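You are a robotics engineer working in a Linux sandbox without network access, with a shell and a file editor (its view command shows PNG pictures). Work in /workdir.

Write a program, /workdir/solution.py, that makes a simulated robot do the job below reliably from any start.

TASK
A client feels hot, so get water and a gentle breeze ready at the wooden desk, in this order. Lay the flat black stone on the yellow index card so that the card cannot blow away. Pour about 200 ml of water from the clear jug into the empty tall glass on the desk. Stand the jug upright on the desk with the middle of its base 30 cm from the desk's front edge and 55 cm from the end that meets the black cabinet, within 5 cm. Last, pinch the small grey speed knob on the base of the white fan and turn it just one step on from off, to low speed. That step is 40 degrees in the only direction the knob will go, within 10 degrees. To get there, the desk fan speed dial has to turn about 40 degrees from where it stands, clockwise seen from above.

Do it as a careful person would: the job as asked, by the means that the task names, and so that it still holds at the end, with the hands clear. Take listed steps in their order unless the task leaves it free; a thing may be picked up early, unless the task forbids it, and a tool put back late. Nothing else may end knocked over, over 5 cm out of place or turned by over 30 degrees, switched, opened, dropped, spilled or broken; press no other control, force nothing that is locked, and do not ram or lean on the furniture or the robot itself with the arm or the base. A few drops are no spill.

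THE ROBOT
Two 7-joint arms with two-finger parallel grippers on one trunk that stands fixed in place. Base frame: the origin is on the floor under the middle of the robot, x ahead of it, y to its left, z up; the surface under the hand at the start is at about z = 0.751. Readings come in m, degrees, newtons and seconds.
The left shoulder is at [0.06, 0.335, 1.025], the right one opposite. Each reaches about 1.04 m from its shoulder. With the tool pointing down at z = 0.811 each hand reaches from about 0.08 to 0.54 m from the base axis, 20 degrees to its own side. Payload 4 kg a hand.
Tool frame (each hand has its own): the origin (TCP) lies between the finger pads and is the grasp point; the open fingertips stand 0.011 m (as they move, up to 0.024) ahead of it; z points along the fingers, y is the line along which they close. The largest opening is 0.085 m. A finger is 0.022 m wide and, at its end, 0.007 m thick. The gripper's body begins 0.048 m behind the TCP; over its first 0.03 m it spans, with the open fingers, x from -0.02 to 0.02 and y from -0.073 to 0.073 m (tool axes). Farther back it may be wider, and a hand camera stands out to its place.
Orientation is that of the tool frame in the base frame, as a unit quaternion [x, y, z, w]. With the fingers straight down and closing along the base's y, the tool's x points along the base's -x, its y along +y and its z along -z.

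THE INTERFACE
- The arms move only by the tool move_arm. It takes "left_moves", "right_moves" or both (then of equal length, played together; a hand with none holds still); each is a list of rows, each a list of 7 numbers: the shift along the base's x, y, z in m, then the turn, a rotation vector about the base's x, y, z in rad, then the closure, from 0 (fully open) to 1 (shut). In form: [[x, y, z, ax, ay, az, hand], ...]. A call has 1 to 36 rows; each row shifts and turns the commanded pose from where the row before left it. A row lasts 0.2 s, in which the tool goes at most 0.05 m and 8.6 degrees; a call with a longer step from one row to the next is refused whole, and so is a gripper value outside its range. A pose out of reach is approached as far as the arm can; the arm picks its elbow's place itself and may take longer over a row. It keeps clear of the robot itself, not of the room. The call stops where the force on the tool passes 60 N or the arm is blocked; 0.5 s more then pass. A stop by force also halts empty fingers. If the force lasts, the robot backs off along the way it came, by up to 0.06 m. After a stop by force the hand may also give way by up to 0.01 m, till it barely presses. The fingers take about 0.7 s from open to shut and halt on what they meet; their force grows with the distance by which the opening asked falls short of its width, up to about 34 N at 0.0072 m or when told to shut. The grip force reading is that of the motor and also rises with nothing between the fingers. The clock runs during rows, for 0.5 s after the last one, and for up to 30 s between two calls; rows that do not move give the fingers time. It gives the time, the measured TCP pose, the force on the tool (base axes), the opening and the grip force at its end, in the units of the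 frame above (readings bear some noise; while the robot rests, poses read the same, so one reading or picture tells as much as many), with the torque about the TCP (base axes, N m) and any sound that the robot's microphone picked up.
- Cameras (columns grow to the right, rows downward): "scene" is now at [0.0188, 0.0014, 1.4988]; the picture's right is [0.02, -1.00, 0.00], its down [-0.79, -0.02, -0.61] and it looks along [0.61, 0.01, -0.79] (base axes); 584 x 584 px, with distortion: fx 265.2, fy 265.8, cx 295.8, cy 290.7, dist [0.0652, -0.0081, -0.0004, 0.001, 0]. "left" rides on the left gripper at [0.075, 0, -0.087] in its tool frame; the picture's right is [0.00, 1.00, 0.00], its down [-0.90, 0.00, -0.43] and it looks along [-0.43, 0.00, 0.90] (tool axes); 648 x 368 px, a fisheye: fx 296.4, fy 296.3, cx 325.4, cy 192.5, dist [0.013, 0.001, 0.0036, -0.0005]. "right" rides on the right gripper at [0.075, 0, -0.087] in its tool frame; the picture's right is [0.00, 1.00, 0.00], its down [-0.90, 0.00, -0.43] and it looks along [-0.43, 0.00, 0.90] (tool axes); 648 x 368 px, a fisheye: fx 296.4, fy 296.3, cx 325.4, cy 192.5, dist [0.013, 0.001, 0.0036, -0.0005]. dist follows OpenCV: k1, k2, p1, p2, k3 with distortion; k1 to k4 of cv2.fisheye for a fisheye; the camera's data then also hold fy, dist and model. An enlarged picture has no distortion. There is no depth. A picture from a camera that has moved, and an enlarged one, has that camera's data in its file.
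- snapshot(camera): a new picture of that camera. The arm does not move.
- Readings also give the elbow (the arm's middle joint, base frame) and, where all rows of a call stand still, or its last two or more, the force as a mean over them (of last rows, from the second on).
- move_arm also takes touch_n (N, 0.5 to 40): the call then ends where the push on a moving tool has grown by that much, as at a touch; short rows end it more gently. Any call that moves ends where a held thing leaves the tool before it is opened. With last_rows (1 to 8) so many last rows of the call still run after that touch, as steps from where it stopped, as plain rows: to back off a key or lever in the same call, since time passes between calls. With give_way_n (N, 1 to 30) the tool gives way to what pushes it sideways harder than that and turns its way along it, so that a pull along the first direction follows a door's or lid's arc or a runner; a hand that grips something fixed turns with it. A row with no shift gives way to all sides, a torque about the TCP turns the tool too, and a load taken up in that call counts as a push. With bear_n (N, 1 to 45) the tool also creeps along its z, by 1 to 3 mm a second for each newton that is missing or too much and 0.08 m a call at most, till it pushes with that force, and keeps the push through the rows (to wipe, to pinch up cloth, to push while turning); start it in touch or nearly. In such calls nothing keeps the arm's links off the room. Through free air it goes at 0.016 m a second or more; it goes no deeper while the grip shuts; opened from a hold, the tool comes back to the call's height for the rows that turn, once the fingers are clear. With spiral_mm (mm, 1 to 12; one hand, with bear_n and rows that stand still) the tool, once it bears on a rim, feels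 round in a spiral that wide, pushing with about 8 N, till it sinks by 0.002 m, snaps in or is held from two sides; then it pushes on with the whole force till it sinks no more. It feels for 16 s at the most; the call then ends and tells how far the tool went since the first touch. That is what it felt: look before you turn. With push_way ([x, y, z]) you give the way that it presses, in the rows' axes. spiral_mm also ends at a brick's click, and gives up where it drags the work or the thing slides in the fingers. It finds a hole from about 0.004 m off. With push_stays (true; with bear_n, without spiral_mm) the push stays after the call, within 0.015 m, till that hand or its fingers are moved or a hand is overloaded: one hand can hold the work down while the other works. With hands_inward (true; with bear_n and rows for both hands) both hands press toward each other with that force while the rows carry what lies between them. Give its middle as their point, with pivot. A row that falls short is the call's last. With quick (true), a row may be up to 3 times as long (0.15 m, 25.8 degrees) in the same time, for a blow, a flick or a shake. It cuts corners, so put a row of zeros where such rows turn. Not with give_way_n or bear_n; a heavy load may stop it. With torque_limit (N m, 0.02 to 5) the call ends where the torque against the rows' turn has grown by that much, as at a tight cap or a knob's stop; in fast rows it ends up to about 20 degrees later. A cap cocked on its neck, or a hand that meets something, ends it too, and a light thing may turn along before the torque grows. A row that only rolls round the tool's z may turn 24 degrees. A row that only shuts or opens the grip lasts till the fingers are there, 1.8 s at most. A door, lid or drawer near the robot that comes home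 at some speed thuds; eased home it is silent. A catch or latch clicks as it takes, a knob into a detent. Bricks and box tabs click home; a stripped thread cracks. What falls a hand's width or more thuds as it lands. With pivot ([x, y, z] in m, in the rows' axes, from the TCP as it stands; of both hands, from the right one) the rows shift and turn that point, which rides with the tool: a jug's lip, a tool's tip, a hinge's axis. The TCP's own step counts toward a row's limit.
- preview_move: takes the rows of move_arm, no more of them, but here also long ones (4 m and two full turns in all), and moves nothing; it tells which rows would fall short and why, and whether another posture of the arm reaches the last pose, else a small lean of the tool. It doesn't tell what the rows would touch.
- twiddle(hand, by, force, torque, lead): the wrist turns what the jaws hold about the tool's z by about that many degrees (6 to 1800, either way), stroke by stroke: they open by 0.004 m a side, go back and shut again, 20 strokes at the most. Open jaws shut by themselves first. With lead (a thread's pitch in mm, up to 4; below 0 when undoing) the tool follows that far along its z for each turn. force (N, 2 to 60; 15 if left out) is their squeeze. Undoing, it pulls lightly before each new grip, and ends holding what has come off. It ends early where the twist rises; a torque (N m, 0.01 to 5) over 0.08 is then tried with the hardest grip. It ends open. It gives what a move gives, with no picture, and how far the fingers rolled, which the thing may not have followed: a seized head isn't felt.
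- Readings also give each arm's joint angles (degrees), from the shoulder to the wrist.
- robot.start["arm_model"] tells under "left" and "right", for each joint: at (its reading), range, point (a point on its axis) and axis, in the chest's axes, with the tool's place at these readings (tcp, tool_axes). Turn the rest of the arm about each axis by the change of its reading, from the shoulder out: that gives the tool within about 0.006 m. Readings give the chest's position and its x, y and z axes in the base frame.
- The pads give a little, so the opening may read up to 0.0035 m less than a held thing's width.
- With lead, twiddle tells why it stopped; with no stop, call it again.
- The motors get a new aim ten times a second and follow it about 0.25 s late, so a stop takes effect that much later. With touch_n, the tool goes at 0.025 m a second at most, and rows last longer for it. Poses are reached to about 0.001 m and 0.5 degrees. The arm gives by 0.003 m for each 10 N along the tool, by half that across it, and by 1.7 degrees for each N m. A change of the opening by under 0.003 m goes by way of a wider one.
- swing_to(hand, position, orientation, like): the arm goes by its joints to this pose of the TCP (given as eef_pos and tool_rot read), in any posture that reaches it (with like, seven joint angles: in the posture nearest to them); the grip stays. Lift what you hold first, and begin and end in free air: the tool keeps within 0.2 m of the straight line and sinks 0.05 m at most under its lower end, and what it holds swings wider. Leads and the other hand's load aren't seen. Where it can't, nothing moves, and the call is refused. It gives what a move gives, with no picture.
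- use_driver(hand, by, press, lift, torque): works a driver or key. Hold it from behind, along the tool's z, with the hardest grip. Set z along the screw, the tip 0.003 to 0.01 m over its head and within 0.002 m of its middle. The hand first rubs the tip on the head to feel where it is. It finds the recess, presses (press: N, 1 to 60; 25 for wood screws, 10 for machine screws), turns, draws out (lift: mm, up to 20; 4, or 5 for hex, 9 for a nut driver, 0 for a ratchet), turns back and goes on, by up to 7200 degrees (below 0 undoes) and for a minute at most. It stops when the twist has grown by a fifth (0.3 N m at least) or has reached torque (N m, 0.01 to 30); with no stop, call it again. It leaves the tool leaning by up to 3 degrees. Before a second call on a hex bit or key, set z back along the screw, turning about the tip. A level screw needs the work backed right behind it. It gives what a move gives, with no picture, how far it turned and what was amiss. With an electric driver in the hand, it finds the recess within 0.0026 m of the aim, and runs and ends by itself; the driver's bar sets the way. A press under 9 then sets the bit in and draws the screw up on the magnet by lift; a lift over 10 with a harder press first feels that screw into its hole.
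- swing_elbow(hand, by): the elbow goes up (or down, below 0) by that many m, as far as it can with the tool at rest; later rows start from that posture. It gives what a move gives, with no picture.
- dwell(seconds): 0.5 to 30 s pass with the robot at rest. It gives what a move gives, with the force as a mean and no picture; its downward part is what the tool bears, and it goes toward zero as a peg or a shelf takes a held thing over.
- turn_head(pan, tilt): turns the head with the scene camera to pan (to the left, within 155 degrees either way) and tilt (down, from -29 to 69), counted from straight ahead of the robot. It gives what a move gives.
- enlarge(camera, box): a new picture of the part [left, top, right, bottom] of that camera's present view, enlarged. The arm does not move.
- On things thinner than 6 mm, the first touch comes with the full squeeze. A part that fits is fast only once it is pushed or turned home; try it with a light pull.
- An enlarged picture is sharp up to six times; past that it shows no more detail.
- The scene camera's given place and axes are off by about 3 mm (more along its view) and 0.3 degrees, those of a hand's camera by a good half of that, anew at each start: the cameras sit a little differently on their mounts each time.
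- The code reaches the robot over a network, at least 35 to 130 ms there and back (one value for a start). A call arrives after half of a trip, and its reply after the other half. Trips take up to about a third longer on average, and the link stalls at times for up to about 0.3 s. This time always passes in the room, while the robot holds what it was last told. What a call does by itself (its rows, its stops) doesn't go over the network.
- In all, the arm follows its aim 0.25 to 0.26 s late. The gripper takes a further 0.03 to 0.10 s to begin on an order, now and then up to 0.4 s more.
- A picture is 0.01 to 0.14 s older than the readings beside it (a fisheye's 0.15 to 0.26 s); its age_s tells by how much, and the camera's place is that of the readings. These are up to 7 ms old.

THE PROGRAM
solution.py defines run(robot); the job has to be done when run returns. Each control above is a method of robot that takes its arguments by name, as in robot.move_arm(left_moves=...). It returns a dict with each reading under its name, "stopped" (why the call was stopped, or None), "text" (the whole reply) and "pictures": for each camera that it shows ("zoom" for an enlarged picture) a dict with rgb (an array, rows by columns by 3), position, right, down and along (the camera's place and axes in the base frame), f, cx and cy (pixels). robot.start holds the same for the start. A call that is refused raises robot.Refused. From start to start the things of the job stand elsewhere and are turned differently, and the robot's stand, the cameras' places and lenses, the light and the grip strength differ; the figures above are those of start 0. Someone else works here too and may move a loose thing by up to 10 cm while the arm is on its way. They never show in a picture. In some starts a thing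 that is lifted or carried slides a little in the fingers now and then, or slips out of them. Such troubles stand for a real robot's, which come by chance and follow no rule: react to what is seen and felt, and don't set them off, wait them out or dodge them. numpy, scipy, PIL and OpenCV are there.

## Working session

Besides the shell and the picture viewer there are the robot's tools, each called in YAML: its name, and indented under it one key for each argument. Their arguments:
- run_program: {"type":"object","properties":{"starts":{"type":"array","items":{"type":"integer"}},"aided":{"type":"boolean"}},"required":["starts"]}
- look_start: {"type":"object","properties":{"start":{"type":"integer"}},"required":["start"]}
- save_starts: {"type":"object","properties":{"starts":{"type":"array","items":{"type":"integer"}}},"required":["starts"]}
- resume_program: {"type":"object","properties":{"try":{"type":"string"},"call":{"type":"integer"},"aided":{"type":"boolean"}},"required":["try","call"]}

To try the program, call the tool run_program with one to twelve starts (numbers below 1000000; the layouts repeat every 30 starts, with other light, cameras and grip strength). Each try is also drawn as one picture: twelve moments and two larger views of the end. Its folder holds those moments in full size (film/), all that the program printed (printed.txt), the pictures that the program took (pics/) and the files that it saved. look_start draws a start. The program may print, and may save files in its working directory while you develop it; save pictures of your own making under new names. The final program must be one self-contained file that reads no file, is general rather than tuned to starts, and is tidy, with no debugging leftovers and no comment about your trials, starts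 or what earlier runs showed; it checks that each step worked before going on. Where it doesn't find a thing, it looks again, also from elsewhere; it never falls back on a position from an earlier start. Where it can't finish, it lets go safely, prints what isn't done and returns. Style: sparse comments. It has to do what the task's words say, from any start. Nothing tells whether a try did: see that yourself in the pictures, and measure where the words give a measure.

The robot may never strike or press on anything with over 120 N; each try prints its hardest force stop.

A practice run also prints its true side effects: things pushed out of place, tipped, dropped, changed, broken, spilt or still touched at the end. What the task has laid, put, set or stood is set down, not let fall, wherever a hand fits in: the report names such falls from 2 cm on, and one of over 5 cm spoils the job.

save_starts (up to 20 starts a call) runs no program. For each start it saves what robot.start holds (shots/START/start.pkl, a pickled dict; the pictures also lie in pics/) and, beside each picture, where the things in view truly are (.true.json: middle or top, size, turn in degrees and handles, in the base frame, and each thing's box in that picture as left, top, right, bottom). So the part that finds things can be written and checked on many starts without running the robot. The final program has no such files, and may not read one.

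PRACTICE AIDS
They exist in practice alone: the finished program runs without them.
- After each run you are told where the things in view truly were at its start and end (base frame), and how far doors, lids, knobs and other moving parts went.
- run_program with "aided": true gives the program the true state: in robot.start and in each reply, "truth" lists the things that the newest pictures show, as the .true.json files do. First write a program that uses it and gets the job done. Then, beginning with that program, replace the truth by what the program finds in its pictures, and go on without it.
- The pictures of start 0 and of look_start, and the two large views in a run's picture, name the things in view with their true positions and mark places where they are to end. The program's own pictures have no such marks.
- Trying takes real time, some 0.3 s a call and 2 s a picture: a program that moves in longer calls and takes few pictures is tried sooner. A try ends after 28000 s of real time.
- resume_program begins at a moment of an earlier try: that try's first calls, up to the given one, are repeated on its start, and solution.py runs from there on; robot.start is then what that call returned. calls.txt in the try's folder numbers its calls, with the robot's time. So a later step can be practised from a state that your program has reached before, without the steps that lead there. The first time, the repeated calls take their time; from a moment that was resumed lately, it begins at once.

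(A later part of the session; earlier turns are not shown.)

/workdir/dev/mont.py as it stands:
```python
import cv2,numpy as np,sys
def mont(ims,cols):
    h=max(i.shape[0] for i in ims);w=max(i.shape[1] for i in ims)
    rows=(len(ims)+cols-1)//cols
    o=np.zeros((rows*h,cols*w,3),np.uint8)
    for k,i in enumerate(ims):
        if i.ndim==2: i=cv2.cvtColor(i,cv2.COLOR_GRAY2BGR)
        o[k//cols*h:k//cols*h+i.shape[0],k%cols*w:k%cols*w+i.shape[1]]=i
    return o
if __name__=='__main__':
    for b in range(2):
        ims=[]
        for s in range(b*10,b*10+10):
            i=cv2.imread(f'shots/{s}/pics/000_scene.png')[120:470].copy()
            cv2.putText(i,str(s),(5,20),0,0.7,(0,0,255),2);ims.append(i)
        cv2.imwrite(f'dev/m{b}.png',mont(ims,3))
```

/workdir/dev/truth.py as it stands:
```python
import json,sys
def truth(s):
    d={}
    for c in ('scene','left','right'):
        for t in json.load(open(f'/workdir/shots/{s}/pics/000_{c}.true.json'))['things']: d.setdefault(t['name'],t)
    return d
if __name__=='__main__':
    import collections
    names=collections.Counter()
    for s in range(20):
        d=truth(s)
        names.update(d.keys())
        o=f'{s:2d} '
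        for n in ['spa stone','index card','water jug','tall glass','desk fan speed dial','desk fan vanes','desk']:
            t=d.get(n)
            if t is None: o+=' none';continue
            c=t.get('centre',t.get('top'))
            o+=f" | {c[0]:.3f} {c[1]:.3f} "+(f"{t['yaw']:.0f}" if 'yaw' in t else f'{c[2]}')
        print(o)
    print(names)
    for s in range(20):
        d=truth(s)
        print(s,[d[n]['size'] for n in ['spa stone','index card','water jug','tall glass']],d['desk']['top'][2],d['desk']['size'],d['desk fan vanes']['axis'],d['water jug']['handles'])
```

```bash
cd /workdir; cat > dev/t2.py <<'E'
import sys,pickle;sys.path.insert(0,'dev')
from truth import *
import numpy as np
for s in range(20):
    d=truth(s);st=pickle.load(open(f'shots/{s}/start.pkl','rb'))
    j=d['water jug'];p=st['pictures']['scene']
    print(s,[d[n]['size'] for n in ['spa stone','index card','water jug','tall glass']],d['desk']['top'][2],j['centre'],j['yaw'],j['handles'])
    print('    ',st['head pan, tilt'],p['position'],p['f'],p['rgb'].shape,st['pictures']['left']['f'],st['pictures']['left']['rgb'].shape,st['left_eef_pos'],st['right_eef_pos'],st['chest position'],st['left_tool_rot'],st['right_tool_rot'])
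for s in range(20):
    d=truth(s)
    print(s,d['desk']['top'],{k:d[k]['centre'] for k in ('open tissue box','glass coaster','metronome weight') if k in d})
E
python3 dev/t2.py
```

```text
0 [[0.074, 0.056, 0.02], [0.127, 0.076, 0.002], [0.175, 0.119, 0.21], [0.069, 0.068, 0.158]] 0.751 [0.797, 0.054, 0.856] 171.0 [[0.718, 0.067, 0.885]]
     [1.1, 52.4] [1.8800e-02 1.4000e-03 1.4988e+00] 265.2 (584, 584, 3) 296.4 (368, 648, 3) [0.409, 0.2101, 1.1202] [0.4259, -0.1735, 1.1463] [-0.0002, -0.0, 1.025] [0.0, 1.0, 0.0, 0.0] [0.0, 1.0, 0.001, 0.001]
1 [[0.074, 0.056, 0.02], [0.127, 0.076, 0.002], [0.175, 0.119, 0.21], [0.069, 0.068, 0.158]] 0.751 [0.928, 0.091, 0.856] 172.0 [[0.849, 0.103, 0.885]]
     [-4.4, 45.5] [ 0.0247 -0.0062  1.5081] 209.2 (584, 584, 3) 296.4 (368, 648, 3) [0.3311, 0.1784, 1.1834] [0.3418, -0.1571, 1.202] [-0.0001, -0.0001, 1.0248] [0.0, 1.0, 0.0, 0.0] [0.0, 1.0, 0.0, 0.0]
2 [[0.074, 0.056, 0.02], [0.127, 0.076, 0.002], [0.175, 0.119, 0.21], [0.069, 0.068, 0.158]] 0.751 [0.764, -0.047, 0.856] -179.0 [[0.684, -0.049, 0.885]]
     [-4.0, 55.6] [ 0.0153 -0.005   1.4946] 245.7 (584, 584, 3) 296.4 (368, 648, 3) [0.3672, 0.0814, 1.1818] [0.3716, -0.2705, 1.1787] [-0.0003, 0.0001, 1.0247] [0.0, 1.0, 0.0, 0.0] [0.0, 1.0, 0.0, 0.0]
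3 [[0.074, 0.056, 0.02], [0.127, 0.076, 0.002], [0.175, 0.119, 0.21], [0.069, 0.068, 0.158]] 0.751 [0.617, 0.12, 0.856] -87.0 [[0.622, 0.04, 0.885]]
     [-2.6, 58.9] [ 0.0118 -0.003   1.4906] 248.0 (584, 584, 3) 296.4 (368, 648, 3) [0.4463, 0.11, 1.12] [0.4213, -0.1845, 1.12] [-0.0, 0.0001, 1.0249] [0.0, 1.0, 0.0, 0.0] [0.0, 1.0, 0.0, 0.0]
4 [[0.074, 0.056, 0.02], [0.127, 0.076, 0.002], [0.175, 0.119, 0.21], [0.069, 0.068, 0.158]] 0.751 [0.928, 0.061, 0.856] -19.0 [[1.004, 0.035, 0.885]]
     [-11.1, 54.2] [ 0.0156 -0.014   1.4965] 221.1 (584, 584, 3) 296.4 (368, 648, 3) [0.3641, 0.095, 1.2063] [0.3206, -0.1969, 1.1918] [-0.0, 0.0002, 1.0248] [0.0, 1.0, 0.0, 0.0] [0.0, 1.0, 0.0, 0.0]
5 [[0.074, 0.056, 0.02], [0.127, 0.076, 0.002], [0.175, 0.119, 0.21], [0.069, 0.068, 0.158]] 0.751 [0.827, 0.084, 0.856] -66.0 [[0.859, 0.01, 0.885]]
     [-7.1, 52.6] [ 0.0179 -0.0092  1.4985] 232.0 (584, 584, 3) 296.4 (368, 648, 3) [0.4226, 0.1818, 1.1202] [0.4249, -0.1758, 1.1202] [-0.0001, 0.0001, 1.0248] [0.0, 1.0, 0.0, 0.0] [0.0, 1.0, 0.0, 0.0]
6 [[0.074, 0.056, 0.02], [0.127, 0.076, 0.002], [0.175, 0.119, 0.21], [0.069, 0.068, 0.158]] 0.751 [0.944, 0.062, 0.856] 8.0 [[1.023, 0.073, 0.885]]
     [-10.6, 50.7] [ 0.019 -0.014  1.501] 205.0 (584, 584, 3) 296.4 (368, 648, 3) [0.4535, 0.0756, 1.1201] [0.4135, -0.2015, 1.1491] [-0.0001, -0.0001, 1.0246] [0.0, 1.0, 0.0, 0.0] [0.0, 1.0, 0.001, 0.001]
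7 [[0.074, 0.056, 0.02], [0.127, 0.076, 0.002], [0.175, 0.119, 0.21], [0.069, 0.068, 0.158]] 0.751 [0.703, 0.048, 0.856] -95.0 [[0.696, -0.032, 0.885]]
     [-14.4, 54.7] [ 0.0142 -0.018   1.4959] 256.5 (584, 584, 3) 296.4 (368, 648, 3) [0.4388, 0.1374, 1.12] [0.4027, -0.2222, 1.1728] [0.0001, -0.0002, 1.0247] [0.0, 1.0, 0.0, 0.0] [0.001, 1.0, 0.001, 0.001]
8 [[0.074, 0.056, 0.02], [0.127, 0.076, 0.002], [0.175, 0.119, 0.21], [0.069, 0.068, 0.158]] 0.751 [0.815, 0.054, 0.856] 102.0 [[0.798, 0.132, 0.885]]
     [1.7, 48.6] [0.0222 0.0024 1.5038] 226.6 (584, 584, 3) 296.4 (368, 648, 3) [0.3241, 0.1909, 1.2246] [0.4155, -0.1972, 1.1506] [0.0001, 0.0001, 1.0248] [0.0, 1.0, 0.0, 0.0] [0.0, 1.0, 0.0, 0.0]
9 [[0.074, 0.056, 0.02], [0.127, 0.076, 0.002], [0.175, 0.119, 0.21], [0.069, 0.068, 0.158]] 0.751 [0.758, 0.047, 0.856] -14.0 [[0.836, 0.027, 0.885]]
     [0.1, 49.6] [2.1300e-02 1.0000e-04 1.5024e+00] 282.6 (584, 584, 3) 296.4 (368, 648, 3) [0.3554, 0.1229, 1.1787] [0.4139, -0.2006, 1.1205] [0.0001, -0.0001, 1.0251] [0.0, 1.0, 0.0, 0.0] [0.0, 1.0, 0.001, 0.001]
10 [[0.074, 0.056, 0.02], [0.127, 0.076, 0.002], [0.175, 0.119, 0.21], [0.069, 0.068, 0.158]] 0.751 [0.756, 0.001, 0.856] 0.0 [[0.837, 0.002, 0.885]]
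     [-5.5, 53.6] [ 0.0171 -0.0071  1.4971] 240.8 (584, 584, 3) 296.4 (368, 648, 3) [0.4442, 0.1193, 1.12] [0.3413, -0.1579, 1.1998] [0.0001, -0.0001, 1.0247] [0.0, 1.0, 0.0, 0.0] [0.0, 1.0, 0.0, 0.0]
11 [[0.074, 0.056, 0.02], [0.127, 0.076, 0.002], [0.175, 0.119, 0.21], [0.069, 0.068, 0.158]] 0.751 [0.968, 0.071, 0.856] -15.0 [[1.046, 0.05, 0.885]]
     [2.9, 49.8] [0.021  0.0039 1.5022] 284.7 (584, 584, 3) 296.4 (368, 648, 3) [0.3537, 0.1281, 1.1931] [0.3537, -0.1285, 1.1753] [-0.0001, -0.0001, 1.0247] [0.0, 1.0, 0.0, 0.0] [0.0, 1.0, 0.0, 0.0]
12 [[0.074, 0.056, 0.02], [0.127, 0.076, 0.002], [0.175, 0.119, 0.21], [0.069, 0.068, 0.158]] 0.751 [0.587, 0.017, 0.856] 138.0 [[0.527, 0.07, 0.885]]
     [-3.9, 45.8] [ 0.0244 -0.0054  1.5077] 256.5 (584, 584, 3) 296.4 (368, 648, 3) [0.3642, 0.0945, 1.1742] [0.4245, -0.1761, 1.1422] [0.0001, 0.0001, 1.0249] [0.0, 1.0, 0.0, 0.0] [0.0, 1.0, 0.0, 0.0]
13 [[0.074, 0.056, 0.02], [0.127, 0.076, 0.002], [0.175, 0.119, 0.21], [0.069, 0.068, 0.158]] 0.751 [0.708, 0.089, 0.856] -132.0 [[0.654, 0.029, 0.885]]
     [-5.6, 54.5] [ 0.0163 -0.0071  1.4961] 295.0 (584, 584, 3) 296.4 (368, 648, 3) [0.355, 0.1251, 1.1984] [0.4165, -0.1949, 1.1203] [-0.0001, -0.0001, 1.0247] [0.0, 1.0, 0.0, 0.0] [0.0, 1.0, 0.001, 0.001]
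14 [[0.074, 0.056, 0.02], [0.127, 0.076, 0.002], [0.175, 0.119, 0.21], [0.069, 0.068, 0.158]] 0.751 [0.89, 0.042, 0.856] 105.0 [[0.868, 0.12, 0.885]]
     [-19.4, 59.9] [ 0.007  -0.0221  1.4895] 205.9 (584, 584, 3) 296.4 (368, 648, 3) [0.3703, 0.0668, 1.1866] [0.3811, -0.2572, 1.12] [0.0001, -0.0002, 1.0248] [0.0, 1.0, 0.0, 0.0] [0.0, 1.0, 0.0, 0.0]
15 [[0.074, 0.056, 0.02], [0.127, 0.076, 0.002], [0.175, 0.119, 0.21], [0.069, 0.068, 0.158]] 0.751 [0.714, -0.002, 0.856] 9.0 [[0.793, 0.01, 0.885]]
     [-7.6, 52.9] [ 0.0176 -0.0099  1.4981] 242.3 (584, 584, 3) 296.4 (368, 648, 3) [0.4294, 0.1645, 1.1199] [0.4119, -0.2045, 1.1201] [0.0001, 0.0002, 1.0249] [0.0, 1.0, 0.0, 0.0] [0.0, 1.0, 0.0, 0.0]
16 [[0.074, 0.056, 0.02], [0.127, 0.076, 0.002], [0.175, 0.119, 0.21], [0.069, 0.068, 0.158]] 0.751 [0.839, 0.033, 0.856] -172.0 [[0.76, 0.022, 0.885]]
     [-13.7, 54.6] [ 0.0145 -0.0172  1.496 ] 246.8 (584, 584, 3) 296.4 (368, 648, 3) [0.3487, 0.1408, 1.2058] [0.3275, -0.185, 1.2093] [0.0, -0.0, 1.0249] [0.0, 1.0, 0.0, 0.0] [0.0, 1.0, 0.0, 0.0]
17 [[0.074, 0.056, 0.02], [0.127, 0.076, 0.002], [0.175, 0.119, 0.21], [0.069, 0.068, 0.158]] 0.751 [0.887, 0.069, 0.856] -79.0 [[0.903, -0.01, 0.885]]
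     [-11.9, 48.4] [ 0.0208 -0.0162  1.5042] 280.7 (584, 584, 3) 296.4 (368, 648, 3) [0.3613, 0.1054, 1.182] [0.3717, -0.2704, 1.1752] [-0.0001, 0.0, 1.0248] [0.0, 1.0, 0.0, 0.0] [0.0, 1.0, 0.0, 0.0]
18 [[0.074, 0.056, 0.02], [0.127, 0.076, 0.002], [0.175, 0.119, 0.21], [0.069, 0.068, 0.158]] 0.751 [0.844, 0.048, 0.856] -154.0 [[0.772, 0.012, 0.885]]
     [-1.1, 58.9] [ 1.1900e-02 -1.4000e-03  1.4907e+00] 213.6 (584, 584, 3) 296.4 (368, 648, 3) [0.3623, 0.101, 1.1475] [0.4036, -0.2207, 1.1202] [-0.0001, -0.0001, 1.025] [0.0, 1.0, 0.0, 0.0] [0.0, 1.0, 0.0, 0.0]
19 [[0.074, 0.056, 0.02], [0.127, 0.076, 0.002], [0.175, 0.119, 0.21], [0.069, 0.068, 0.158]] 0.751 [0.819, -0.004, 0.856] -14.0 [[0.897, -0.023, 0.885]]
     [-24.3, 48.2] [ 0.0156 -0.0324  1.5044] 203.6 (584, 584, 3) 296.4 (368, 648, 3) [0.3629, 0.0996, 1.2119] [0.3878, -0.2471, 1.1499] [-0.0001, 0.0, 1.0248] [0.0, 1.0, 0.0, 0.0] [0.0, 1.0, 0.0, 0.0]
0 [0.72, 0.297, 0.751] {'open tissue box': [0.555, -0.335, 0.786], 'glass coaster': [0.54, -0.15, 0.755], 'metronome weight': [0.782, 0.27, 0.898]}
1 [0.77, 0.347, 0.751] {}
2 [0.77, 0.247, 0.751] {}
3 [0.72, 0.297, 0.751] {'open tissue box': [0.555, -0.335, 0.786], 'glass coaster': [0.54, -0.15, 0.755], 'metronome weight': [0.782, 0.27, 0.898]}
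4 [0.72, 0.247, 0.751] {}
5 [0.72, 0.297, 0.751] {'open tissue box': [0.555, -0.335, 0.786], 'glass coaster': [0.54, -0.15, 0.755], 'metronome weight': [0.782, 0.27, 0.898]}
6 [0.77, 0.297, 0.751] {'open tissue box': [0.605, -0.335, 0.786], 'glass coaster': [0.59, -0.15, 0.755]}
7 [0.72, 0.297, 0.751] {'open tissue box': [0.555, -0.335, 0.786], 'glass coaster': [0.54, -0.15, 0.755], 'metronome weight': [0.782, 0.27, 0.898]}
8 [0.72, 0.347, 0.751] {'open tissue box': [0.555, -0.285, 0.786], 'glass coaster': [0.54, -0.1, 0.755]}
9 [0.77, 0.297, 0.751] {'open tissue box': [0.605, -0.335, 0.786], 'glass coaster': [0.59, -0.15, 0.755]}
10 [0.72, 0.297, 0.751] {'metronome weight': [0.782, 0.27, 0.898]}
11 [0.77, 0.297, 0.751] {}
12 [0.72, 0.297, 0.751] {'open tissue box': [0.555, -0.335, 0.786], 'glass coaster': [0.54, -0.15, 0.755]}
13 [0.72, 0.297, 0.751] {'open tissue box': [0.555, -0.335, 0.786], 'glass coaster': [0.54, -0.15, 0.755]}
14 [0.77, 0.247, 0.751] {'open tissue box': [0.605, -0.385, 0.786], 'glass coaster': [0.59, -0.2, 0.755]}
15 [0.77, 0.247, 0.751] {'open tissue box': [0.605, -0.385, 0.786], 'glass coaster': [0.59, -0.2, 0.755]}
16 [0.72, 0.297, 0.751] {}
17 [0.77, 0.297, 0.751] {}
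18 [0.77, 0.297, 0.751] {'open tissue box': [0.605, -0.335, 0.786], 'glass coaster': [0.59, -0.15, 0.755]}
19 [0.77, 0.247, 0.751] {'glass coaster': [0.59, -0.2, 0.755]}
```

look_start:
  start: 11

```text
clock: 0.0
left_eef_pos: [0.3537, 0.1281, 1.1931]
left_tool_rot: [0.0, 1.0, 0.0, 0.0]
left_ft_force: [-0.4, 0.2, 0.1]
left_ft_torque: [-0.02, -0.01, 0.01]
left_opening: 0.0849
left_gripper_force: 0.1
left_joint angles: [28.1, 6.8, -7.4, 72.3, 0.9, 101.0, 144.7]
left_elbow: [0.1067, 0.3108, 1.442]
right_eef_pos: [0.3537, -0.1285, 1.1753]
right_tool_rot: [0.0, 1.0, 0.0, 0.0]
right_ft_force: [-0.7, 0.2, 0.3]
right_ft_torque: [0.02, 0.0, 0.03]
right_opening: 0.0851
right_gripper_force: 0.0
right_joint angles: [34.5, 6.1, 0.3, 76.3, 0.0, 97.6, 145.8]
right_elbow: [0.0987, -0.3086, 1.4413]
chest position: [-0.0001, -0.0001, 1.0247]
chest axes: [[1.0, -0.0002, 0.0], [0.0002, 1.0, 0.0], [0.0, 0.0, 1.0]]
head pan, tilt: [2.9, 49.8]
pictures: runs/002_start11/pics/000_scene.png, runs/002_start11/pics/000_right.png, runs/002_start11/pics/000_left.png
```

View /workdir/runs/002_start11/pics/000_scene.png

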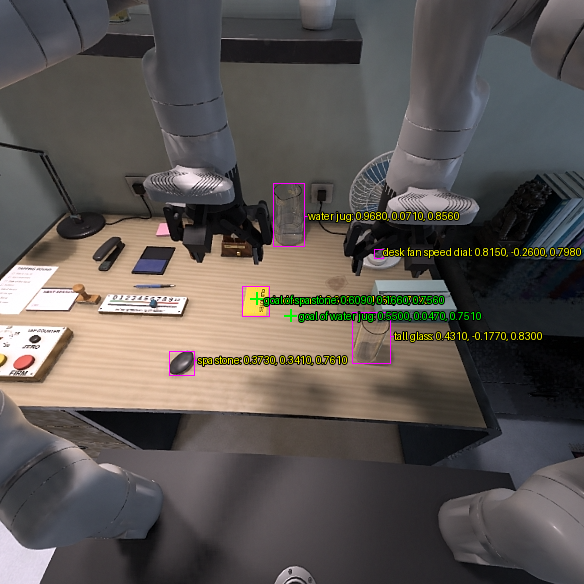

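```bash
cd /workdir; cat > dev/lib0.py <<'E'
import numpy as np, cv2, pickle, os
from scipy.spatial.transform import Rotation as Rot
def unit(v):
    v=np.asarray(v,float);return v/np.linalg.norm(v)
def frame(z,x):
    z=unit(z);x=np.asarray(x,float);x=unit(x-z*(x@z));return np.column_stack([x,np.cross(z,x),z])
def aim(yaw,pitch,roll=0):
    """tool z at heading yaw, pitched down by pitch; camera on top for roll 0"""
    y,p=np.radians([yaw,pitch])
    z=[np.cos(y)*np.cos(p),np.sin(y)*np.cos(p),-np.sin(p)]
    x=[np.cos(y)*np.sin(p),np.sin(y)*np.sin(p),np.cos(p)]
    return frame(z,x)@Rot.from_euler('z',roll,degrees=True).as_matrix()
class Bot:
    def __init__(s,robot):
        s.r=robot;s.last=robot.start;s.grip={'left':0.,'right':0.}
    def pose(s,h): return np.array(s.last[h+'_eef_pos']),Rot.from_quat(s.last[h+'_tool_rot']).as_matrix()
    def rows(s,h,p,R,v=0.04,w=7.5):
        p0,R0=s.pose(h)
        d=np.asarray(p)-p0;rv=Rot.from_matrix(R@R0.T).as_rotvec()
        n=int(max(1,np.ceil(np.linalg.norm(d)/v),np.ceil(np.degrees(np.linalg.norm(rv))/w)))
        return [[*(d/n),*(rv/n),s.grip[h]]]*n
    def go(s,h,p,R,v=0.04,w=7.5,**k):
        rows=s.rows(h,p,R,v,w)
        for i in range(0,len(rows),36):
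            s.last=s.r.move_arm(**{h+'_moves':[list(map(float,r)) for r in rows[i:i+36]]},**k)
            if s.last['stopped']: print('STOPPED',s.last['stopped']);break
        return s.last
    def swing(s,h,p,R,**k):
        s.last=s.r.swing_to(hand=h,position=list(map(float,p)),orientation=Rot.from_matrix(R).as_quat().tolist(),**k);return s.last
def project(c,P):
    P=np.asarray(P,float)-c['position']
    x,y,z=P@c['right'],P@c['down'],P@c['along']
    m=c.get('model');d=c.get('dist')
    if m=='fisheye':
        r=np.hypot(x,y)+1e-12;t=np.arctan2(r,z);t2=t*t
        td=t*(1+t2*(d[0]+t2*(d[1]+t2*(d[2]+t2*d[3]))));a,b=x/r*td,y/r*td
    else:
        a,b=x/z,y/z
        if m=='radial':
            r2=a*a+b*b;k=1+r2*(d[0]+r2*(d[1]+r2*d[4]))
            a,b=a*k+2*d[2]*a*b+d[3]*(r2+2*a*a),b*k+d[2]*(r2+2*b*b)+2*d[3]*a*b
    return np.stack([c['f']*a+c['cx'],c.get('fy',c['f'])*b+c['cy']],-1)
E
cat > solution.py <<'E'
import sys,os
print(os.getcwd(),os.listdir('.'),__file__ if '__file__' in globals() else None)
sys.path.insert(0,'/workdir/dev')
from lib0 import *
def run(robot):
    b=Bot(robot)
    T={t['name']:t for t in robot.start['truth']} if isinstance(robot.start['truth'],list) else robot.start['truth']
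    print(T)
    r=b.go('left',[0.35,0.42,1.2],aim(0,90,180));print(r['text'],r.keys(),r['pictures'].keys())
    r=b.go('right',[0.30,-0.42,1.2],aim(0,90,180))
    c=r['pictures']['scene']
    for n,w in (('water jug',50),('tall glass',45),('desk fan speed dial',49),('desk fan speed dial',25)):
        u,v=project(c,T[n]['centre'])
        z=robot.enlarge(camera='scene',box=[int(u-w),int(v-w),int(u+w),int(v+w)])
        print(z['text'],{k:(x if k!='rgb' else x.shape) for k,x in z['pictures']['zoom'].items()})
    for t in (0.5,0.5,0.5,2,2,2,10,10,10,30,30):
        r=robot.dwell(seconds=t);print(t,r['left_ft_force'],r['left_ft_torque'],r['right_ft_force'],r['right_ft_torque'])
    print(r['text'])
    j=np.array(T['water jug']['centre'])
    for h,p,R in (('left',[0.55,0.2,1.1],aim(0,60,0)),('left',[0.5,0.15,0.92],aim(0,5,0)),('right',[0.6,-0.26,0.95],aim(0,30,0))):
        try:
            r=b.swing(h,p,R);print(r['text'])
            robot.snapshot(camera=h);robot.snapshot(camera='scene')
            z=robot.enlarge(camera=h,box=[200,20,450,270])
            print({k:(x if k!='rgb' else x.shape) for k,x in z['pictures']['zoom'].items()})
        except robot.Refused as e: print('refused',e)
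E
```

```text
(no output)
```

run_program:
  starts: [5]
  aided: true

```text
start 5: the program crashed; ended at 7 s after 2 calls; force stops 0; side effects: none; picture: runs/003_start5/film.png
truly, at the start (base frame, m): spa stone middle [0.384, 0.115, 0.761], turned -50.0 degrees; index card middle [0.521, 0.303, 0.752], turned -24.0 degrees; water jug middle [0.827, 0.084, 0.856], turned -66.0 degrees; tall glass middle [0.336, -0.225, 0.83], turned 101.0 degrees; desk top [0.72, 0.297, 0.751], turned -90.0 degrees; desk fan speed dial middle [0.765, -0.26, 0.798], turned to 0.0 degrees (shut 0.0, open 120.0); tissue middle [0.56, -0.335, 0.805]; glass coaster middle [0.54, -0.15, 0.755], turned -90.0 degrees; desk fan vanes middle [0.793, -0.26, 1.016], turned to 0.0 degrees (shut 0.0, open 180.0); open tissue box middle [0.555, -0.335, 0.786], turned -87.0 degrees; metronome weight middle [0.782, 0.27, 0.898], slid to -0.0 (shut -0.03, open 0.028)
truly, at the end (base frame, m): spa stone middle [0.384, 0.115, 0.761], turned -50.0 degrees; index card middle [0.521, 0.303, 0.752], turned -24.0 degrees; water jug middle [0.827, 0.084, 0.856], turned -66.0 degrees; tall glass middle [0.336, -0.225, 0.83], turned 101.0 degrees; desk top [0.72, 0.297, 0.751], turned -90.0 degrees; desk fan speed dial middle [0.765, -0.26, 0.798], turned to 0.0 degrees (shut 0.0, open 120.0)
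truly, parts that move: desk fan speed dial turns from 0 (shut) to 120 (open) degrees: 0 at the start, 0 to 0 on the way, 0 at the end; desk fan vanes turns from 0 (shut) to 180 (open) degrees: 0 at the start, 0 to 0 on the way, 0 at the end; metronome weight slides from -30 (shut) to 28 (open) mm: -0 at the start, -0 to -0 on the way, -0 at the end
': [0.56, -0.335, 0.805], 'corners': [[0.614, -0.43, 0.8], [0.603, -0.234, 0.8], [0.504, -0.24, 0.8], [0.514, -0.435, 0.8]], 'top_z': 0.84}, 'glass coaster': {'name': 'glass coaster', 'centre': [0.54, -0.15, 0.755], 'size': [0.091, 0.091, 0.009], 'yaw': -90.0, 'tilt': 0, 'foot_top_z': [0.751, 0.76]}, 'desk fan vanes': {'name': 'desk fan vanes', 'centre': [0.793, -0.26, 1.016], 'moves': 'turns', 'axis': [1.0, 0.0, 0.0], 'pivot': [0.82, -0.26, 1.016], 'now': 0.0, 'shut_open': [0.0, 180.0]}, 'open tissue box': {'name': 'open tissue box', 'centre': [0.555, -0.335, 0.786], 'size': [0.216, 0.117, 0.07], 'yaw': -87.0, 'tilt': 0, 'foot_top_z': [0.751, 0.821]}, 'metronome weight': {'name': 'metronome weight', 'centre': [0.782, 0.27, 0.898], 'handles': [[0.78, 0.27, 0.897]], 'moves': 'slides', 'axis': [0.0, 0.0, 1.0], 'now': -0.0, 'shut_open': [-0.03, 0.028]}}
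clock: 3.0
left_eef_pos: [0.3484, 0.4209, 1.1997]
left_tool_rot: [0.0, 1.0, -0.002, 0.003]
left_ft_force: [0.1, -0.6, 0.4]
left_ft_torque: [-0.01, 0.0, -0.03]
left_opening: 0.0854
left_gripper_force: 0.1
left_joint angles: [-91.1, 17.8, -99.9, 77.7, 18.0, 104.4, 175.5]
left_elbow: [0.0465, 0.4499, 1.4278]
right_eef_pos: [0.425, -0.176, 1.1201]
right_tool_rot: [0.0, 1.0, 0.0, 0.0]
right_ft_force: [0.3, -0.6, 0.3]
right_ft_torque: [0.01, -0.01, 0.03]
right_opening: 0.0852
right_gripper_force: 0.1
right_joint angles: [-2.6, 13.9, -33.7, 79.3, 7.7, 89.0, 149.5]
right_elbow: [0.1573, -0.3414, 1.4349]
left joints allow a turn about the tool's z of: [20.0, -360.0]
chest position: [-0.0001, -0.0, 1.0248]
chest axes: [[1.0, 0.0, 0.0], [0.0, 1.0, 0.0001], [0.0, -0.0001, 1.0]]
head pan, tilt: [-7.1, 52.6] dict_keys(['stopped', 'text', 'clock', 'left_eef_pos', 'left_tool_rot', 'left_ft_force', 'left_ft_torque', 'left_opening', 'left_gripper_force', 'left_joint angles', 'left_elbow', 'right_eef_pos', 'right_tool_rot', 'right_ft_force', 'right_ft_torque', 'right_opening', 'right_gripper_force', 'right_joint angles', 'right_elbow', "left joints allow a turn about the tool's z of", 'chest position', 'chest axes', 'head pan, tilt', 'truth', 'pictures']) dict_keys([])
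Traceback (most recent call last):
  File "solution.py", line 11, in run
    c=r['pictures']['scene']
      ~~~~~~~~~~~~~^^^^^^^^^
KeyError: 'scene'
```

```bash
cd /workdir; ls -R runs/003_start5 | head -30; head -c 600 runs/003_start5/printed.txt; cat runs/003_start5/calls.txt; sed -i "s/c=r\['pictures'\]\['scene'\]/c=robot.snapshot(camera='scene')['pictures']['scene']/; s/    print(T)//" solution.py
```

```text
runs/003_start5:
calls.txt
film
film.png
pics
printed.txt
solution.py

runs/003_start5/film:
00_0s.png
01_0s.png
02_0s.png
03_7s.png
04_7s.png
05_7s.png
06_7s.png
07_7s.png
08_7s.png
09_7s.png
10_7s.png
11_7s.png

runs/003_start5/pics:
000_left.json
000_left.png
000_right.json
000_right.png
000_scene.json
000_scene.png
/workdir/runs/003_start5 ['.link', 'solution.py', 'printed.txt', 'pics'] solution.py
{'spa stone': {'name': 'spa stone', 'centre': [0.384, 0.115, 0.761], 'size': [0.074, 0.056, 0.02], 'yaw': -50.0, 'tilt': 0, 'foot_top_z': [0.751, 0.771]}, 'index card': {'name': 'index card', 'centre': [0.521, 0.303, 0.752], 'size': [0.127, 0.076, 0.002], 'yaw': -24.0, 'tilt': 0, 'foot_top_z': [0.75, 0.754]}, 'water jug': {'name': 'water jug', 'centre': [0.827, 0.084, 0.856], 'size': [0.175, 0.119, 0.21], 'yaw': -66.0, 'tilt': 0, 'foot_top_z': [0.751, 0.961], 'handles': [[0.859, 0.01, 0.885]]}, 'tall glass': {1 3.0 s move_arm
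2 7.0 s move_arm
```

run_program:
  starts: [5]
  aided: true

```text
start 5: the program ran to its end; ended at 141 s after 30 calls; force stops 0; side effects: none; picture: runs/004_start5/film.png
truly, at the start (base frame, m): spa stone middle [0.384, 0.115, 0.761], turned -50.0 degrees; index card middle [0.521, 0.303, 0.752], turned -24.0 degrees; water jug middle [0.827, 0.084, 0.856], turned -66.0 degrees; tall glass middle [0.336, -0.225, 0.83], turned 101.0 degrees; desk top [0.72, 0.297, 0.751], turned -90.0 degrees; desk fan speed dial middle [0.765, -0.26, 0.798], turned to 0.0 degrees (shut 0.0, open 120.0); tissue middle [0.56, -0.335, 0.805]; glass coaster middle [0.54, -0.15, 0.755], turned -90.0 degrees; desk fan vanes middle [0.793, -0.26, 1.016], turned to 0.0 degrees (shut 0.0, open 180.0); open tissue box middle [0.555, -0.335, 0.786], turned -87.0 degrees; metronome weight middle [0.782, 0.27, 0.898], slid to -0.0 (shut -0.03, open 0.028)
truly, at the end (base frame, m): spa stone middle [0.384, 0.115, 0.761], turned -50.0 degrees; index card middle [0.521, 0.303, 0.752], turned -24.0 degrees; water jug middle [0.827, 0.084, 0.856], turned -66.0 degrees; tall glass middle [0.336, -0.225, 0.83], turned 101.0 degrees; desk top [0.72, 0.297, 0.751], turned -90.0 degrees; desk fan speed dial middle [0.765, -0.26, 0.798], turned to 0.0 degrees (shut 0.0, open 120.0); tissue middle [0.56, -0.335, 0.805]; open tissue box middle [0.555, -0.335, 0.786], turned -87.0 degrees; desk fan vanes middle [0.793, -0.26, 1.016], turned to 0.0 degrees (shut 0.0, open 180.0); glass coaster middle [0.54, -0.15, 0.755], turned -90.0 degrees; desk fan middle [0.835, -0.26, 0.95], turned -90.0 degrees; metronome weight middle [0.782, 0.27, 0.898], slid to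 -0.0 (shut -0.03, open 0.028); metronome catch middle [0.762, 0.256, 0.779], slid to 0.028 (shut 0.0, open 0.028); metronome rod middle [0.783, 0.27, 0.786], turned to -0.0 degrees (shut -34.0, open 34.0); rating slider middle [0.506, 0.48, 0.782], slid to 0.14 (shut 0.0, open 0.2); winding key middle [0.835, 0.197, 0.801], turned to 0.0 degrees (shut 0.0, open 360.0)
truly, parts that move: desk fan speed dial turns from 0 (shut) to 120 (open) degrees: 0 at the start, 0 to 0 on the way, 0 at the end; desk fan vanes turns from 0 (shut) to 180 (open) degrees: 0 at the start, 0 to 0 on the way, 0 at the end; metronome weight slides from -30 (shut) to 28 (open) mm: -0 at the start, -0 to -0 on the way, -0 at the end; metronome catch slides from 0 (shut) to 28 (open) mm: 28 at the start, 28 to 28 on the way, 28 at the end; metronome rod turns from -34 (shut) to 34 (open) degrees: -0 at the start, -0 to -0 on the way, -0 at the end; winding key turns from 0 (shut) to 360 (open) degrees: 0 at the start, 0 to 0 on the way, 0 at the end; rating slider slides from 0 (shut) to 200 (open) mm: 140 at the start, 140 to 140 on the way, 140 at the end
 32.0, -123.3, 82.9, 28.8, 113.2, 154.7]
right_elbow: [0.0443, -0.5483, 1.3836]
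chest position: [-0.0001, 0.0001, 1.0248]
chest axes: [[1.0, 0.0, 0.0], [0.0, 1.0, 0.0], [0.0, 0.0, 1.0]]
head pan, tilt: [-7.1, 52.6]
{'position': array([0.5715, 0.1996, 1.2136]), 'right': array([ 0.0025, -1.    ,  0.0025]), 'down': array([-0.9971, -0.0027, -0.0766]), 'along': array([ 0.0766, -0.0023, -0.9971]), 'f': 637.8, 'cx': 325.0, 'cy': 456.9, 'age_s': 0.188, 'rgb': (648, 648, 3)}
clock: 131.8
left_eef_pos: [0.4999, 0.1503, 0.9201]
left_tool_rot: [0.739, 0.0, 0.674, 0.001]
left_ft_force: [-0.8, 0.0, 0.0]
left_ft_torque: [-0.01, 0.0, 0.01]
left_opening: 0.0854
left_gripper_force: 0.1
left_joint angles: [-82.8, -91.3, -109.5, 145.2, -18.4, -49.5, -81.5]
left_elbow: [-0.0052, -0.0842, 1.0106]
right_eef_pos: [0.3012, -0.4202, 1.2017]
right_tool_rot: [0.0, 1.0, 0.0, 0.0]
right_ft_force: [0.4, 0.8, 0.2]
right_ft_torque: [0.0, 0.01, -0.04]
right_opening: 0.0852
right_gripper_force: 0.1
right_joint angles: [-90.3, 32.0, -123.3, 82.9, 28.8, 113.2, 154.7]
right_elbow: [0.0443, -0.5483, 1.3836]
chest position: [-0.0001, 0.0001, 1.0248]
chest axes: [[1.0, 0.0, 0.0], [0.0, 1.0, 0.0], [0.0, 0.0, 1.0]]
head pan, tilt: [-7.1, 52.6]
{'position': array([0.4195, 0.1502, 1.0036]), 'right': array([-7.e-04, -1.e+00,  8.e-04]), 'down': array([-5.135e-01, -3.000e-04, -8.581e-01]), 'along': array([ 0.8581, -0.001 , -0.5135]), 'f': 637.8, 'cx': 325.0, 'cy': 456.9, 'age_s': 0.217, 'rgb': (648, 648, 3)}
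clock: 140.8
left_eef_pos: [0.4998, 0.15, 0.92]
left_tool_rot: [0.736, 0.0, 0.677, 0.001]
left_ft_force: [-0.1, 0.5, -0.6]
left_ft_torque: [0.01, 0.0, -0.05]
left_opening: 0.0854
left_gripper_force: 0.0
left_joint angles: [-82.6, -91.9, -109.7, 145.0, -19.3, -49.3, -81.7]
left_elbow: [-0.0076, -0.0856, 1.0059]
right_eef_pos: [0.6002, -0.2603, 0.9497]
right_tool_rot: [0.867, 0.001, 0.498, -0.002]
right_ft_force: [-0.1, 0.8, -1.0]
right_ft_torque: [-0.02, -0.01, 0.0]
right_opening: 0.0852
right_gripper_force: 0.0
right_joint angles: [7.0, 26.2, -8.8, 135.8, -21.4, -43.7, 11.6]
right_elbow: [0.2424, -0.3144, 1.4039]
chest position: [-0.0001, 0.0001, 1.0248]
chest axes: [[1.0, 0.0, 0.0], [0.0, 1.0, 0.0], [0.0, 0.0, 1.0]]
head pan, tilt: [-7.1, 52.6]
{'position': array([ 0.562 , -0.2612,  1.0581]), 'right': array([ 0.0044, -1.    , -0.0027]), 'down': array([-0.8264, -0.0022, -0.563 ]), 'along': array([ 0.563 ,  0.0047, -0.8264]), 'f': 637.8, 'cx': 325.0, 'cy': 456.9, 'age_s': 0.24, 'rgb': (648, 648, 3)}
```

```bash
cd /workdir; ls runs/004_start5/pics/*.png; grep -E '^(0.5|2|10|30) ' runs/004_start5/printed.txt; grep "position': " runs/004_start5/printed.txt | head -4; cat runs/004_start5/calls.txt; cat > dev/mm.py <<'E'
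import sys,cv2;sys.path.insert(0,'/workdir/dev')
from mont import mont
out,cols=sys.argv[1],int(sys.argv[2])
ims=[]
for f in sys.argv[3:]:
    i=cv2.imread(f);cv2.putText(i,'/'.join(f.split('/')[-3::2]),(5,15),0,0.5,(0,0,255),1);ims.append(i)
cv2.imwrite(out,mont(ims,cols))
E
python3 dev/mm.py dev/a.png 2 $(ls runs/004_start5/pics/*zoom*.png | head -4)
```

```text
runs/004_start5/pics/000_left.png
runs/004_start5/pics/000_right.png
runs/004_start5/pics/000_scene.png
runs/004_start5/pics/004_scene.png
runs/004_start5/pics/005_zoom.png
runs/004_start5/pics/006_zoom.png
runs/004_start5/pics/007_zoom.png
runs/004_start5/pics/008_zoom.png
runs/004_start5/pics/029_left.png
runs/004_start5/pics/030_scene.png
runs/004_start5/pics/031_zoom.png
runs/004_start5/pics/034_left.png
runs/004_start5/pics/035_scene.png
runs/004_start5/pics/036_zoom.png
runs/004_start5/pics/039_right.png
runs/004_start5/pics/040_scene.png
runs/004_start5/pics/041_zoom.png
0.5 [-0.7, -0.3, 0.3] [0.0, 0.01, 0.02] [0.4, 0.8, -0.9] [0.04, 0.0, 0.0]
0.5 [-0.3, -0.4, 0.1] [0.0, 0.03, 0.01] [0.9, -0.7, -0.2] [0.02, 0.03, 0.02]
0.5 [0.3, 0.3, 0.2] [0.0, -0.01, 0.0] [0.5, 1.0, -0.1] [0.01, -0.05, -0.02]
2 [-0.1, 0.4, 0.7] [0.01, 0.0, -0.01] [-1.0, -0.4, -0.9] [0.03, 0.01, 0.01]
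2 [0.3, 0.1, -0.2] [-0.01, 0.02, 0.0] [-0.3, 0.3, -0.6] [0.01, -0.01, -0.02]
2 [-0.5, 0.1, -1.1] [-0.01, 0.0, 0.03] [-0.2, 0.3, -0.2] [0.01, 0.03, 0.01]
10 [-0.3, 0.3, -0.5] [-0.02, 0.02, 0.0] [0.4, -0.7, -0.7] [0.04, 0.01, 0.0]
10 [-0.1, 0.3, 0.1] [-0.01, 0.01, -0.03] [-0.2, -0.4, 1.0] [0.0, 0.02, -0.04]
10 [0.8, 0.8, 0.4] [-0.02, -0.02, 0.01] [0.2, 0.2, 1.0] [-0.02, -0.01, -0.01]
30 [0.4, -0.1, 0.0] [0.0, 0.03, -0.03] [0.1, 0.2, -0.3] [0.01, -0.02, -0.02]
30 [-0.3, 0.1, -0.7] [-0.01, -0.01, 0.01] [0.4, -0.7, 0.3] [-0.02, 0.0, -0.01]
5.89 times; it has an f, cx and cy of its own {'position': array([ 0.0179, -0.0092,  1.4985]), 'right': array([-0.1229, -0.9924,  0.    ]), 'down': array([-0.7886,  0.0977, -0.6071]), 'along': array([ 0.6025, -0.0747, -0.7946]), 'f': 1367.4, 'cx': 559.4, 'cy': 621.0, 'age_s': 0.031, 'rgb': (584, 584, 3)}
6.56 times; it has an f, cx and cy of its own {'position': array([ 0.0179, -0.0092,  1.4985]), 'right': array([-0.1229, -0.9924,  0.    ]), 'down': array([-0.7886,  0.0977, -0.6071]), 'along': array([ 0.6025, -0.0746, -0.7946]), 'f': 1520.8, 'cx': -65.3, 'cy': 17.8, 'age_s': 0.031, 'rgb': (584, 584, 3)}
6.01 times; it has an f, cx and cy of its own {'position': array([ 0.0179, -0.0092,  1.4985]), 'right': array([-0.1229, -0.9924,  0.    ]), 'down': array([-0.7886,  0.0977, -0.6071]), 'along': array([ 0.6025, -0.0746, -0.7946]), 'f': 1394.1, 'cx': 82.7, 'cy': 550.9, 'age_s': 0.042, 'rgb': (584, 584, 3)}
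11.74 times; it has an f, cx and cy of its own {'position': array([ 0.0179, -0.0092,  1.4985]), 'right': array([-0.1229, -0.9924,  0.    ]), 'down': array([-0.7886,  0.0977, -0.6071]), 'along': array([ 0.6025, -0.0746, -0.7946]), 'f': 2724.5, 'cx': -119.2, 'cy': 800.8, 'age_s': 0.029, 'rgb': (584, 584, 3)}
1 3.0 s move_arm
2 7.0 s move_arm
3 7.1 s snapshot
4 7.2 s enlarge
5 7.3 s enlarge
6 7.4 s enlarge
7 7.5 s enlarge
8 8.7 s dwell
9 9.8 s dwell
10 10.8 s dwell
11 13.4 s dwell
12 16.0 s dwell
13 18.6 s dwell
14 29.2 s dwell
15 39.8 s dwell
16 50.4 s dwell
17 80.9 s dwell
18 111.5 s dwell
19 122.2 s swing_to
20 122.3 s snapshot
21 122.4 s snapshot
22 122.5 s enlarge
23 131.8 s swing_to
24 131.9 s snapshot
25 132.0 s snapshot
26 132.2 s enlarge
27 140.8 s swing_to
28 140.9 s snapshot
29 141.1 s snapshot
30 141.1 s enlarge
```

View /workdir/dev/a.png

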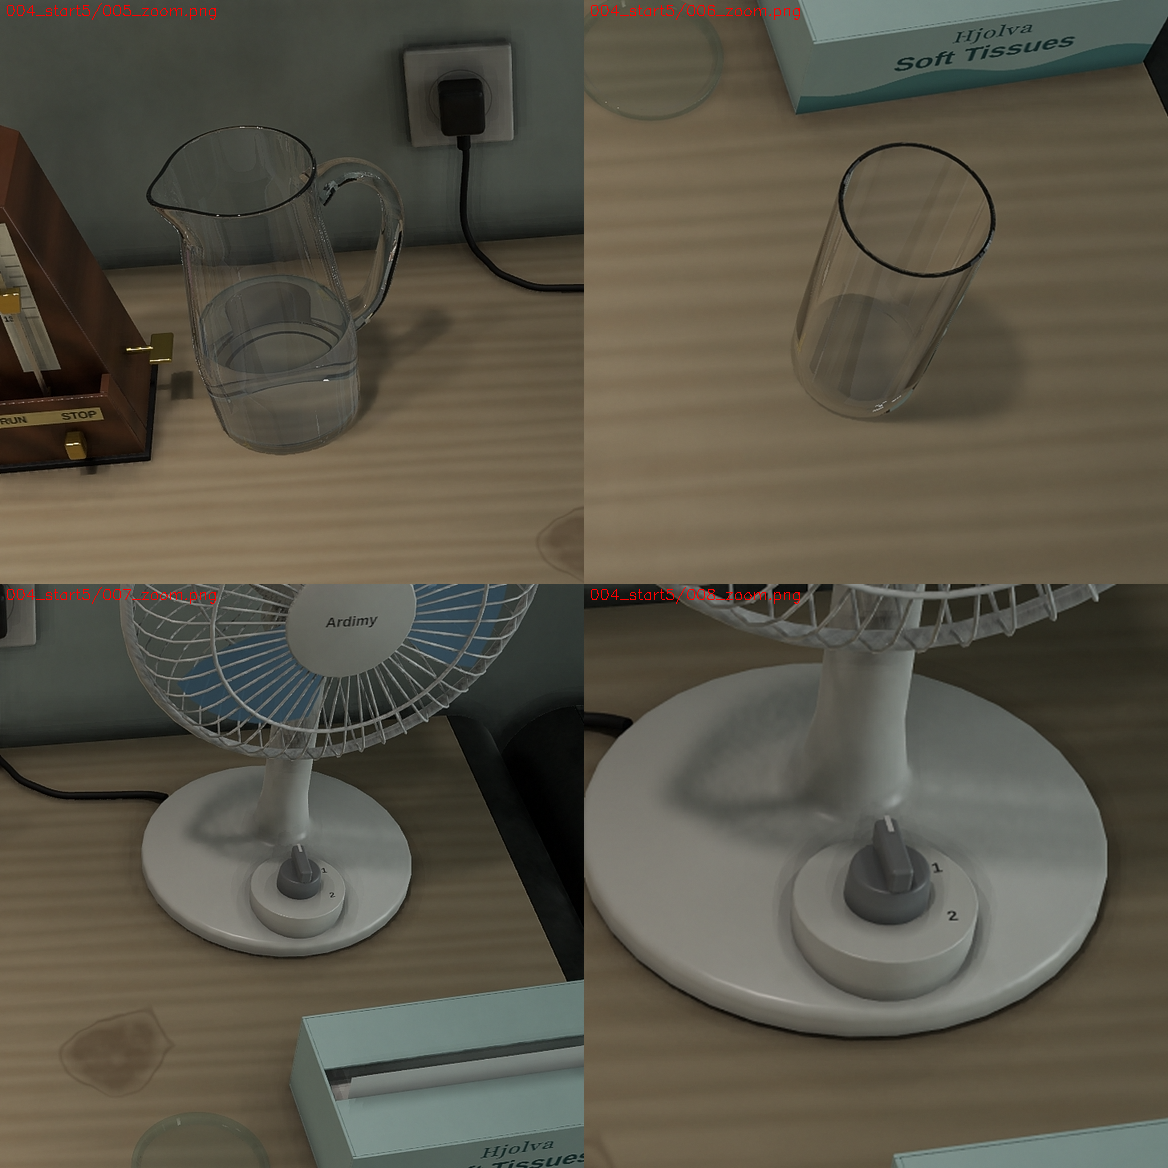

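View /workdir/runs/004_start5/film.png

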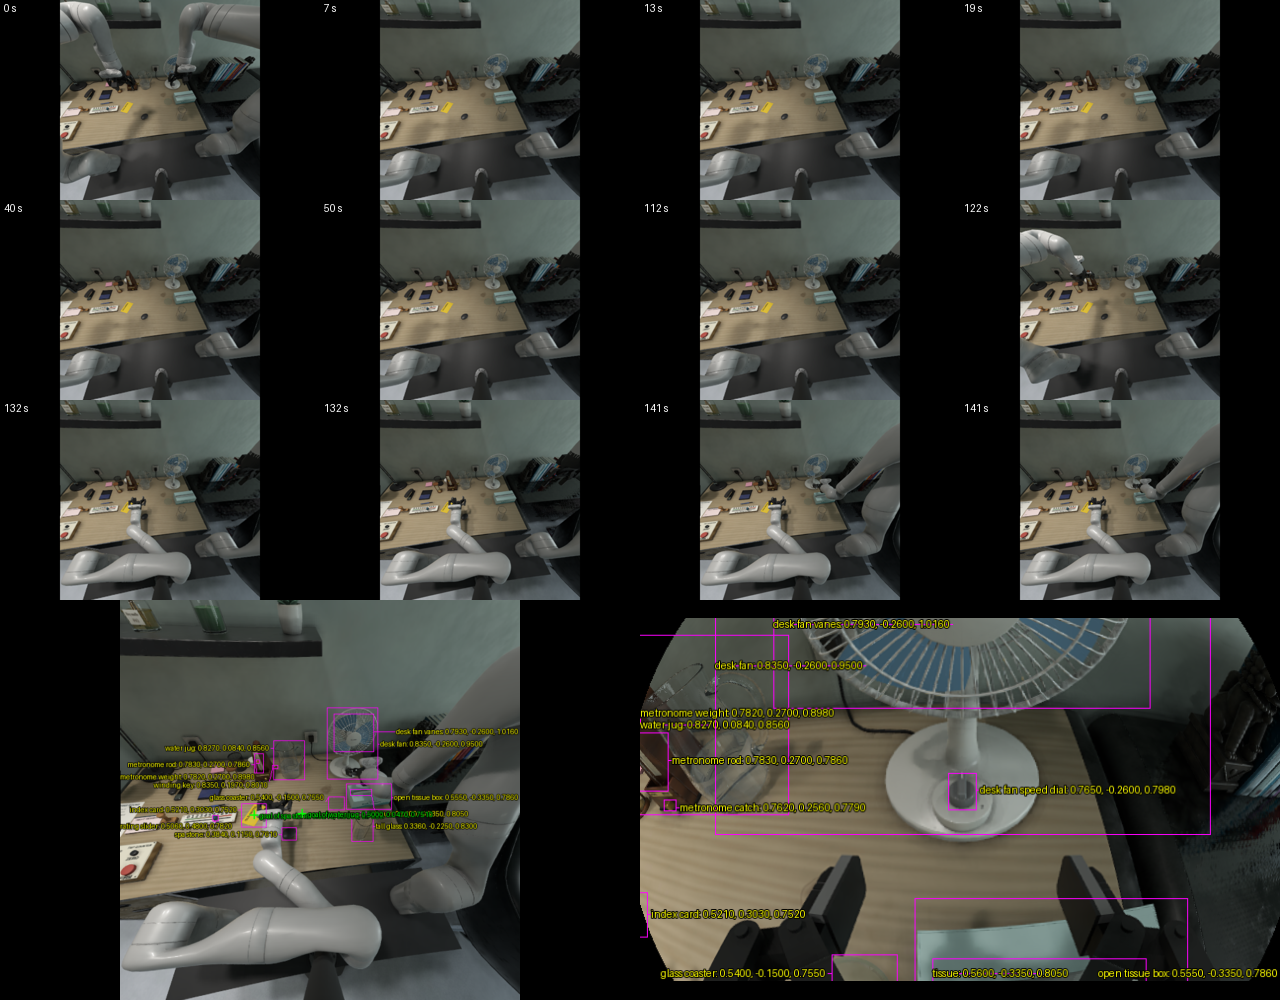

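```bash
cd /workdir; grep -n -A28 '^30 ' runs/004_start5/printed.txt | tail -30; cd runs/004_start5/pics; python3 /workdir/dev/mm.py /workdir/dev/a.png 2 029_left.png 034_left.png 036_zoom.png 041_zoom.png
```

```text
36:30 [0.4, -0.1, 0.0] [0.0, 0.03, -0.03] [0.1, 0.2, -0.3] [0.01, -0.02, -0.02]
37:30 [-0.3, 0.1, -0.7] [-0.01, -0.01, 0.01] [0.4, -0.7, 0.3] [-0.02, 0.0, -0.01]
38-clock: 111.5
39-left_eef_pos: [0.3484, 0.421, 1.1991]
40-left_tool_rot: [0.0, 1.0, 0.0, 0.0]
41-left_ft_force: [-0.3, 0.1, -0.7]
42-left_mean force: [-0.04, -0.01, -0.01]
43-left_ft_torque: [-0.01, -0.01, 0.01]
44-left_opening: 0.0854
45-left_gripper_force: 0.1
46-left_joint angles: [-90.6, 17.7, -99.4, 77.7, 18.0, 104.5, 175.4]
47-left_elbow: [0.0481, 0.4528, 1.4294]
48-right_eef_pos: [0.3013, -0.4201, 1.2017]
49-right_tool_rot: [0.0, 1.0, 0.0, 0.0]
50-right_ft_force: [0.4, -0.7, 0.3]
51-right_mean force: [-0.04, -0.03, 0.0]
52-right_ft_torque: [-0.02, 0.0, -0.01]
53-right_opening: 0.0852
54-right_gripper_force: 0.2
55-right_joint angles: [-90.3, 32.0, -123.3, 82.9, 28.8, 113.2, 154.7]
56-right_elbow: [0.0437, -0.5474, 1.3832]
57-chest position: [-0.0001, 0.0001, 1.0248]
58-chest axes: [[1.0, 0.0, 0.0], [0.0, 1.0, 0.0], [0.0, 0.0, 1.0]]
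59-head pan, tilt: [-7.1, 52.6]
60-clock: 122.2
61-left_eef_pos: [0.5504, 0.1993, 1.0998]
62-left_tool_rot: [0.966, 0.001, 0.258, 0.001]
63-left_ft_force: [-0.2, -0.3, 0.2]
64-left_ft_torque: [-0.01, 0.0, 0.01]
65-left_opening: 0.0854
```

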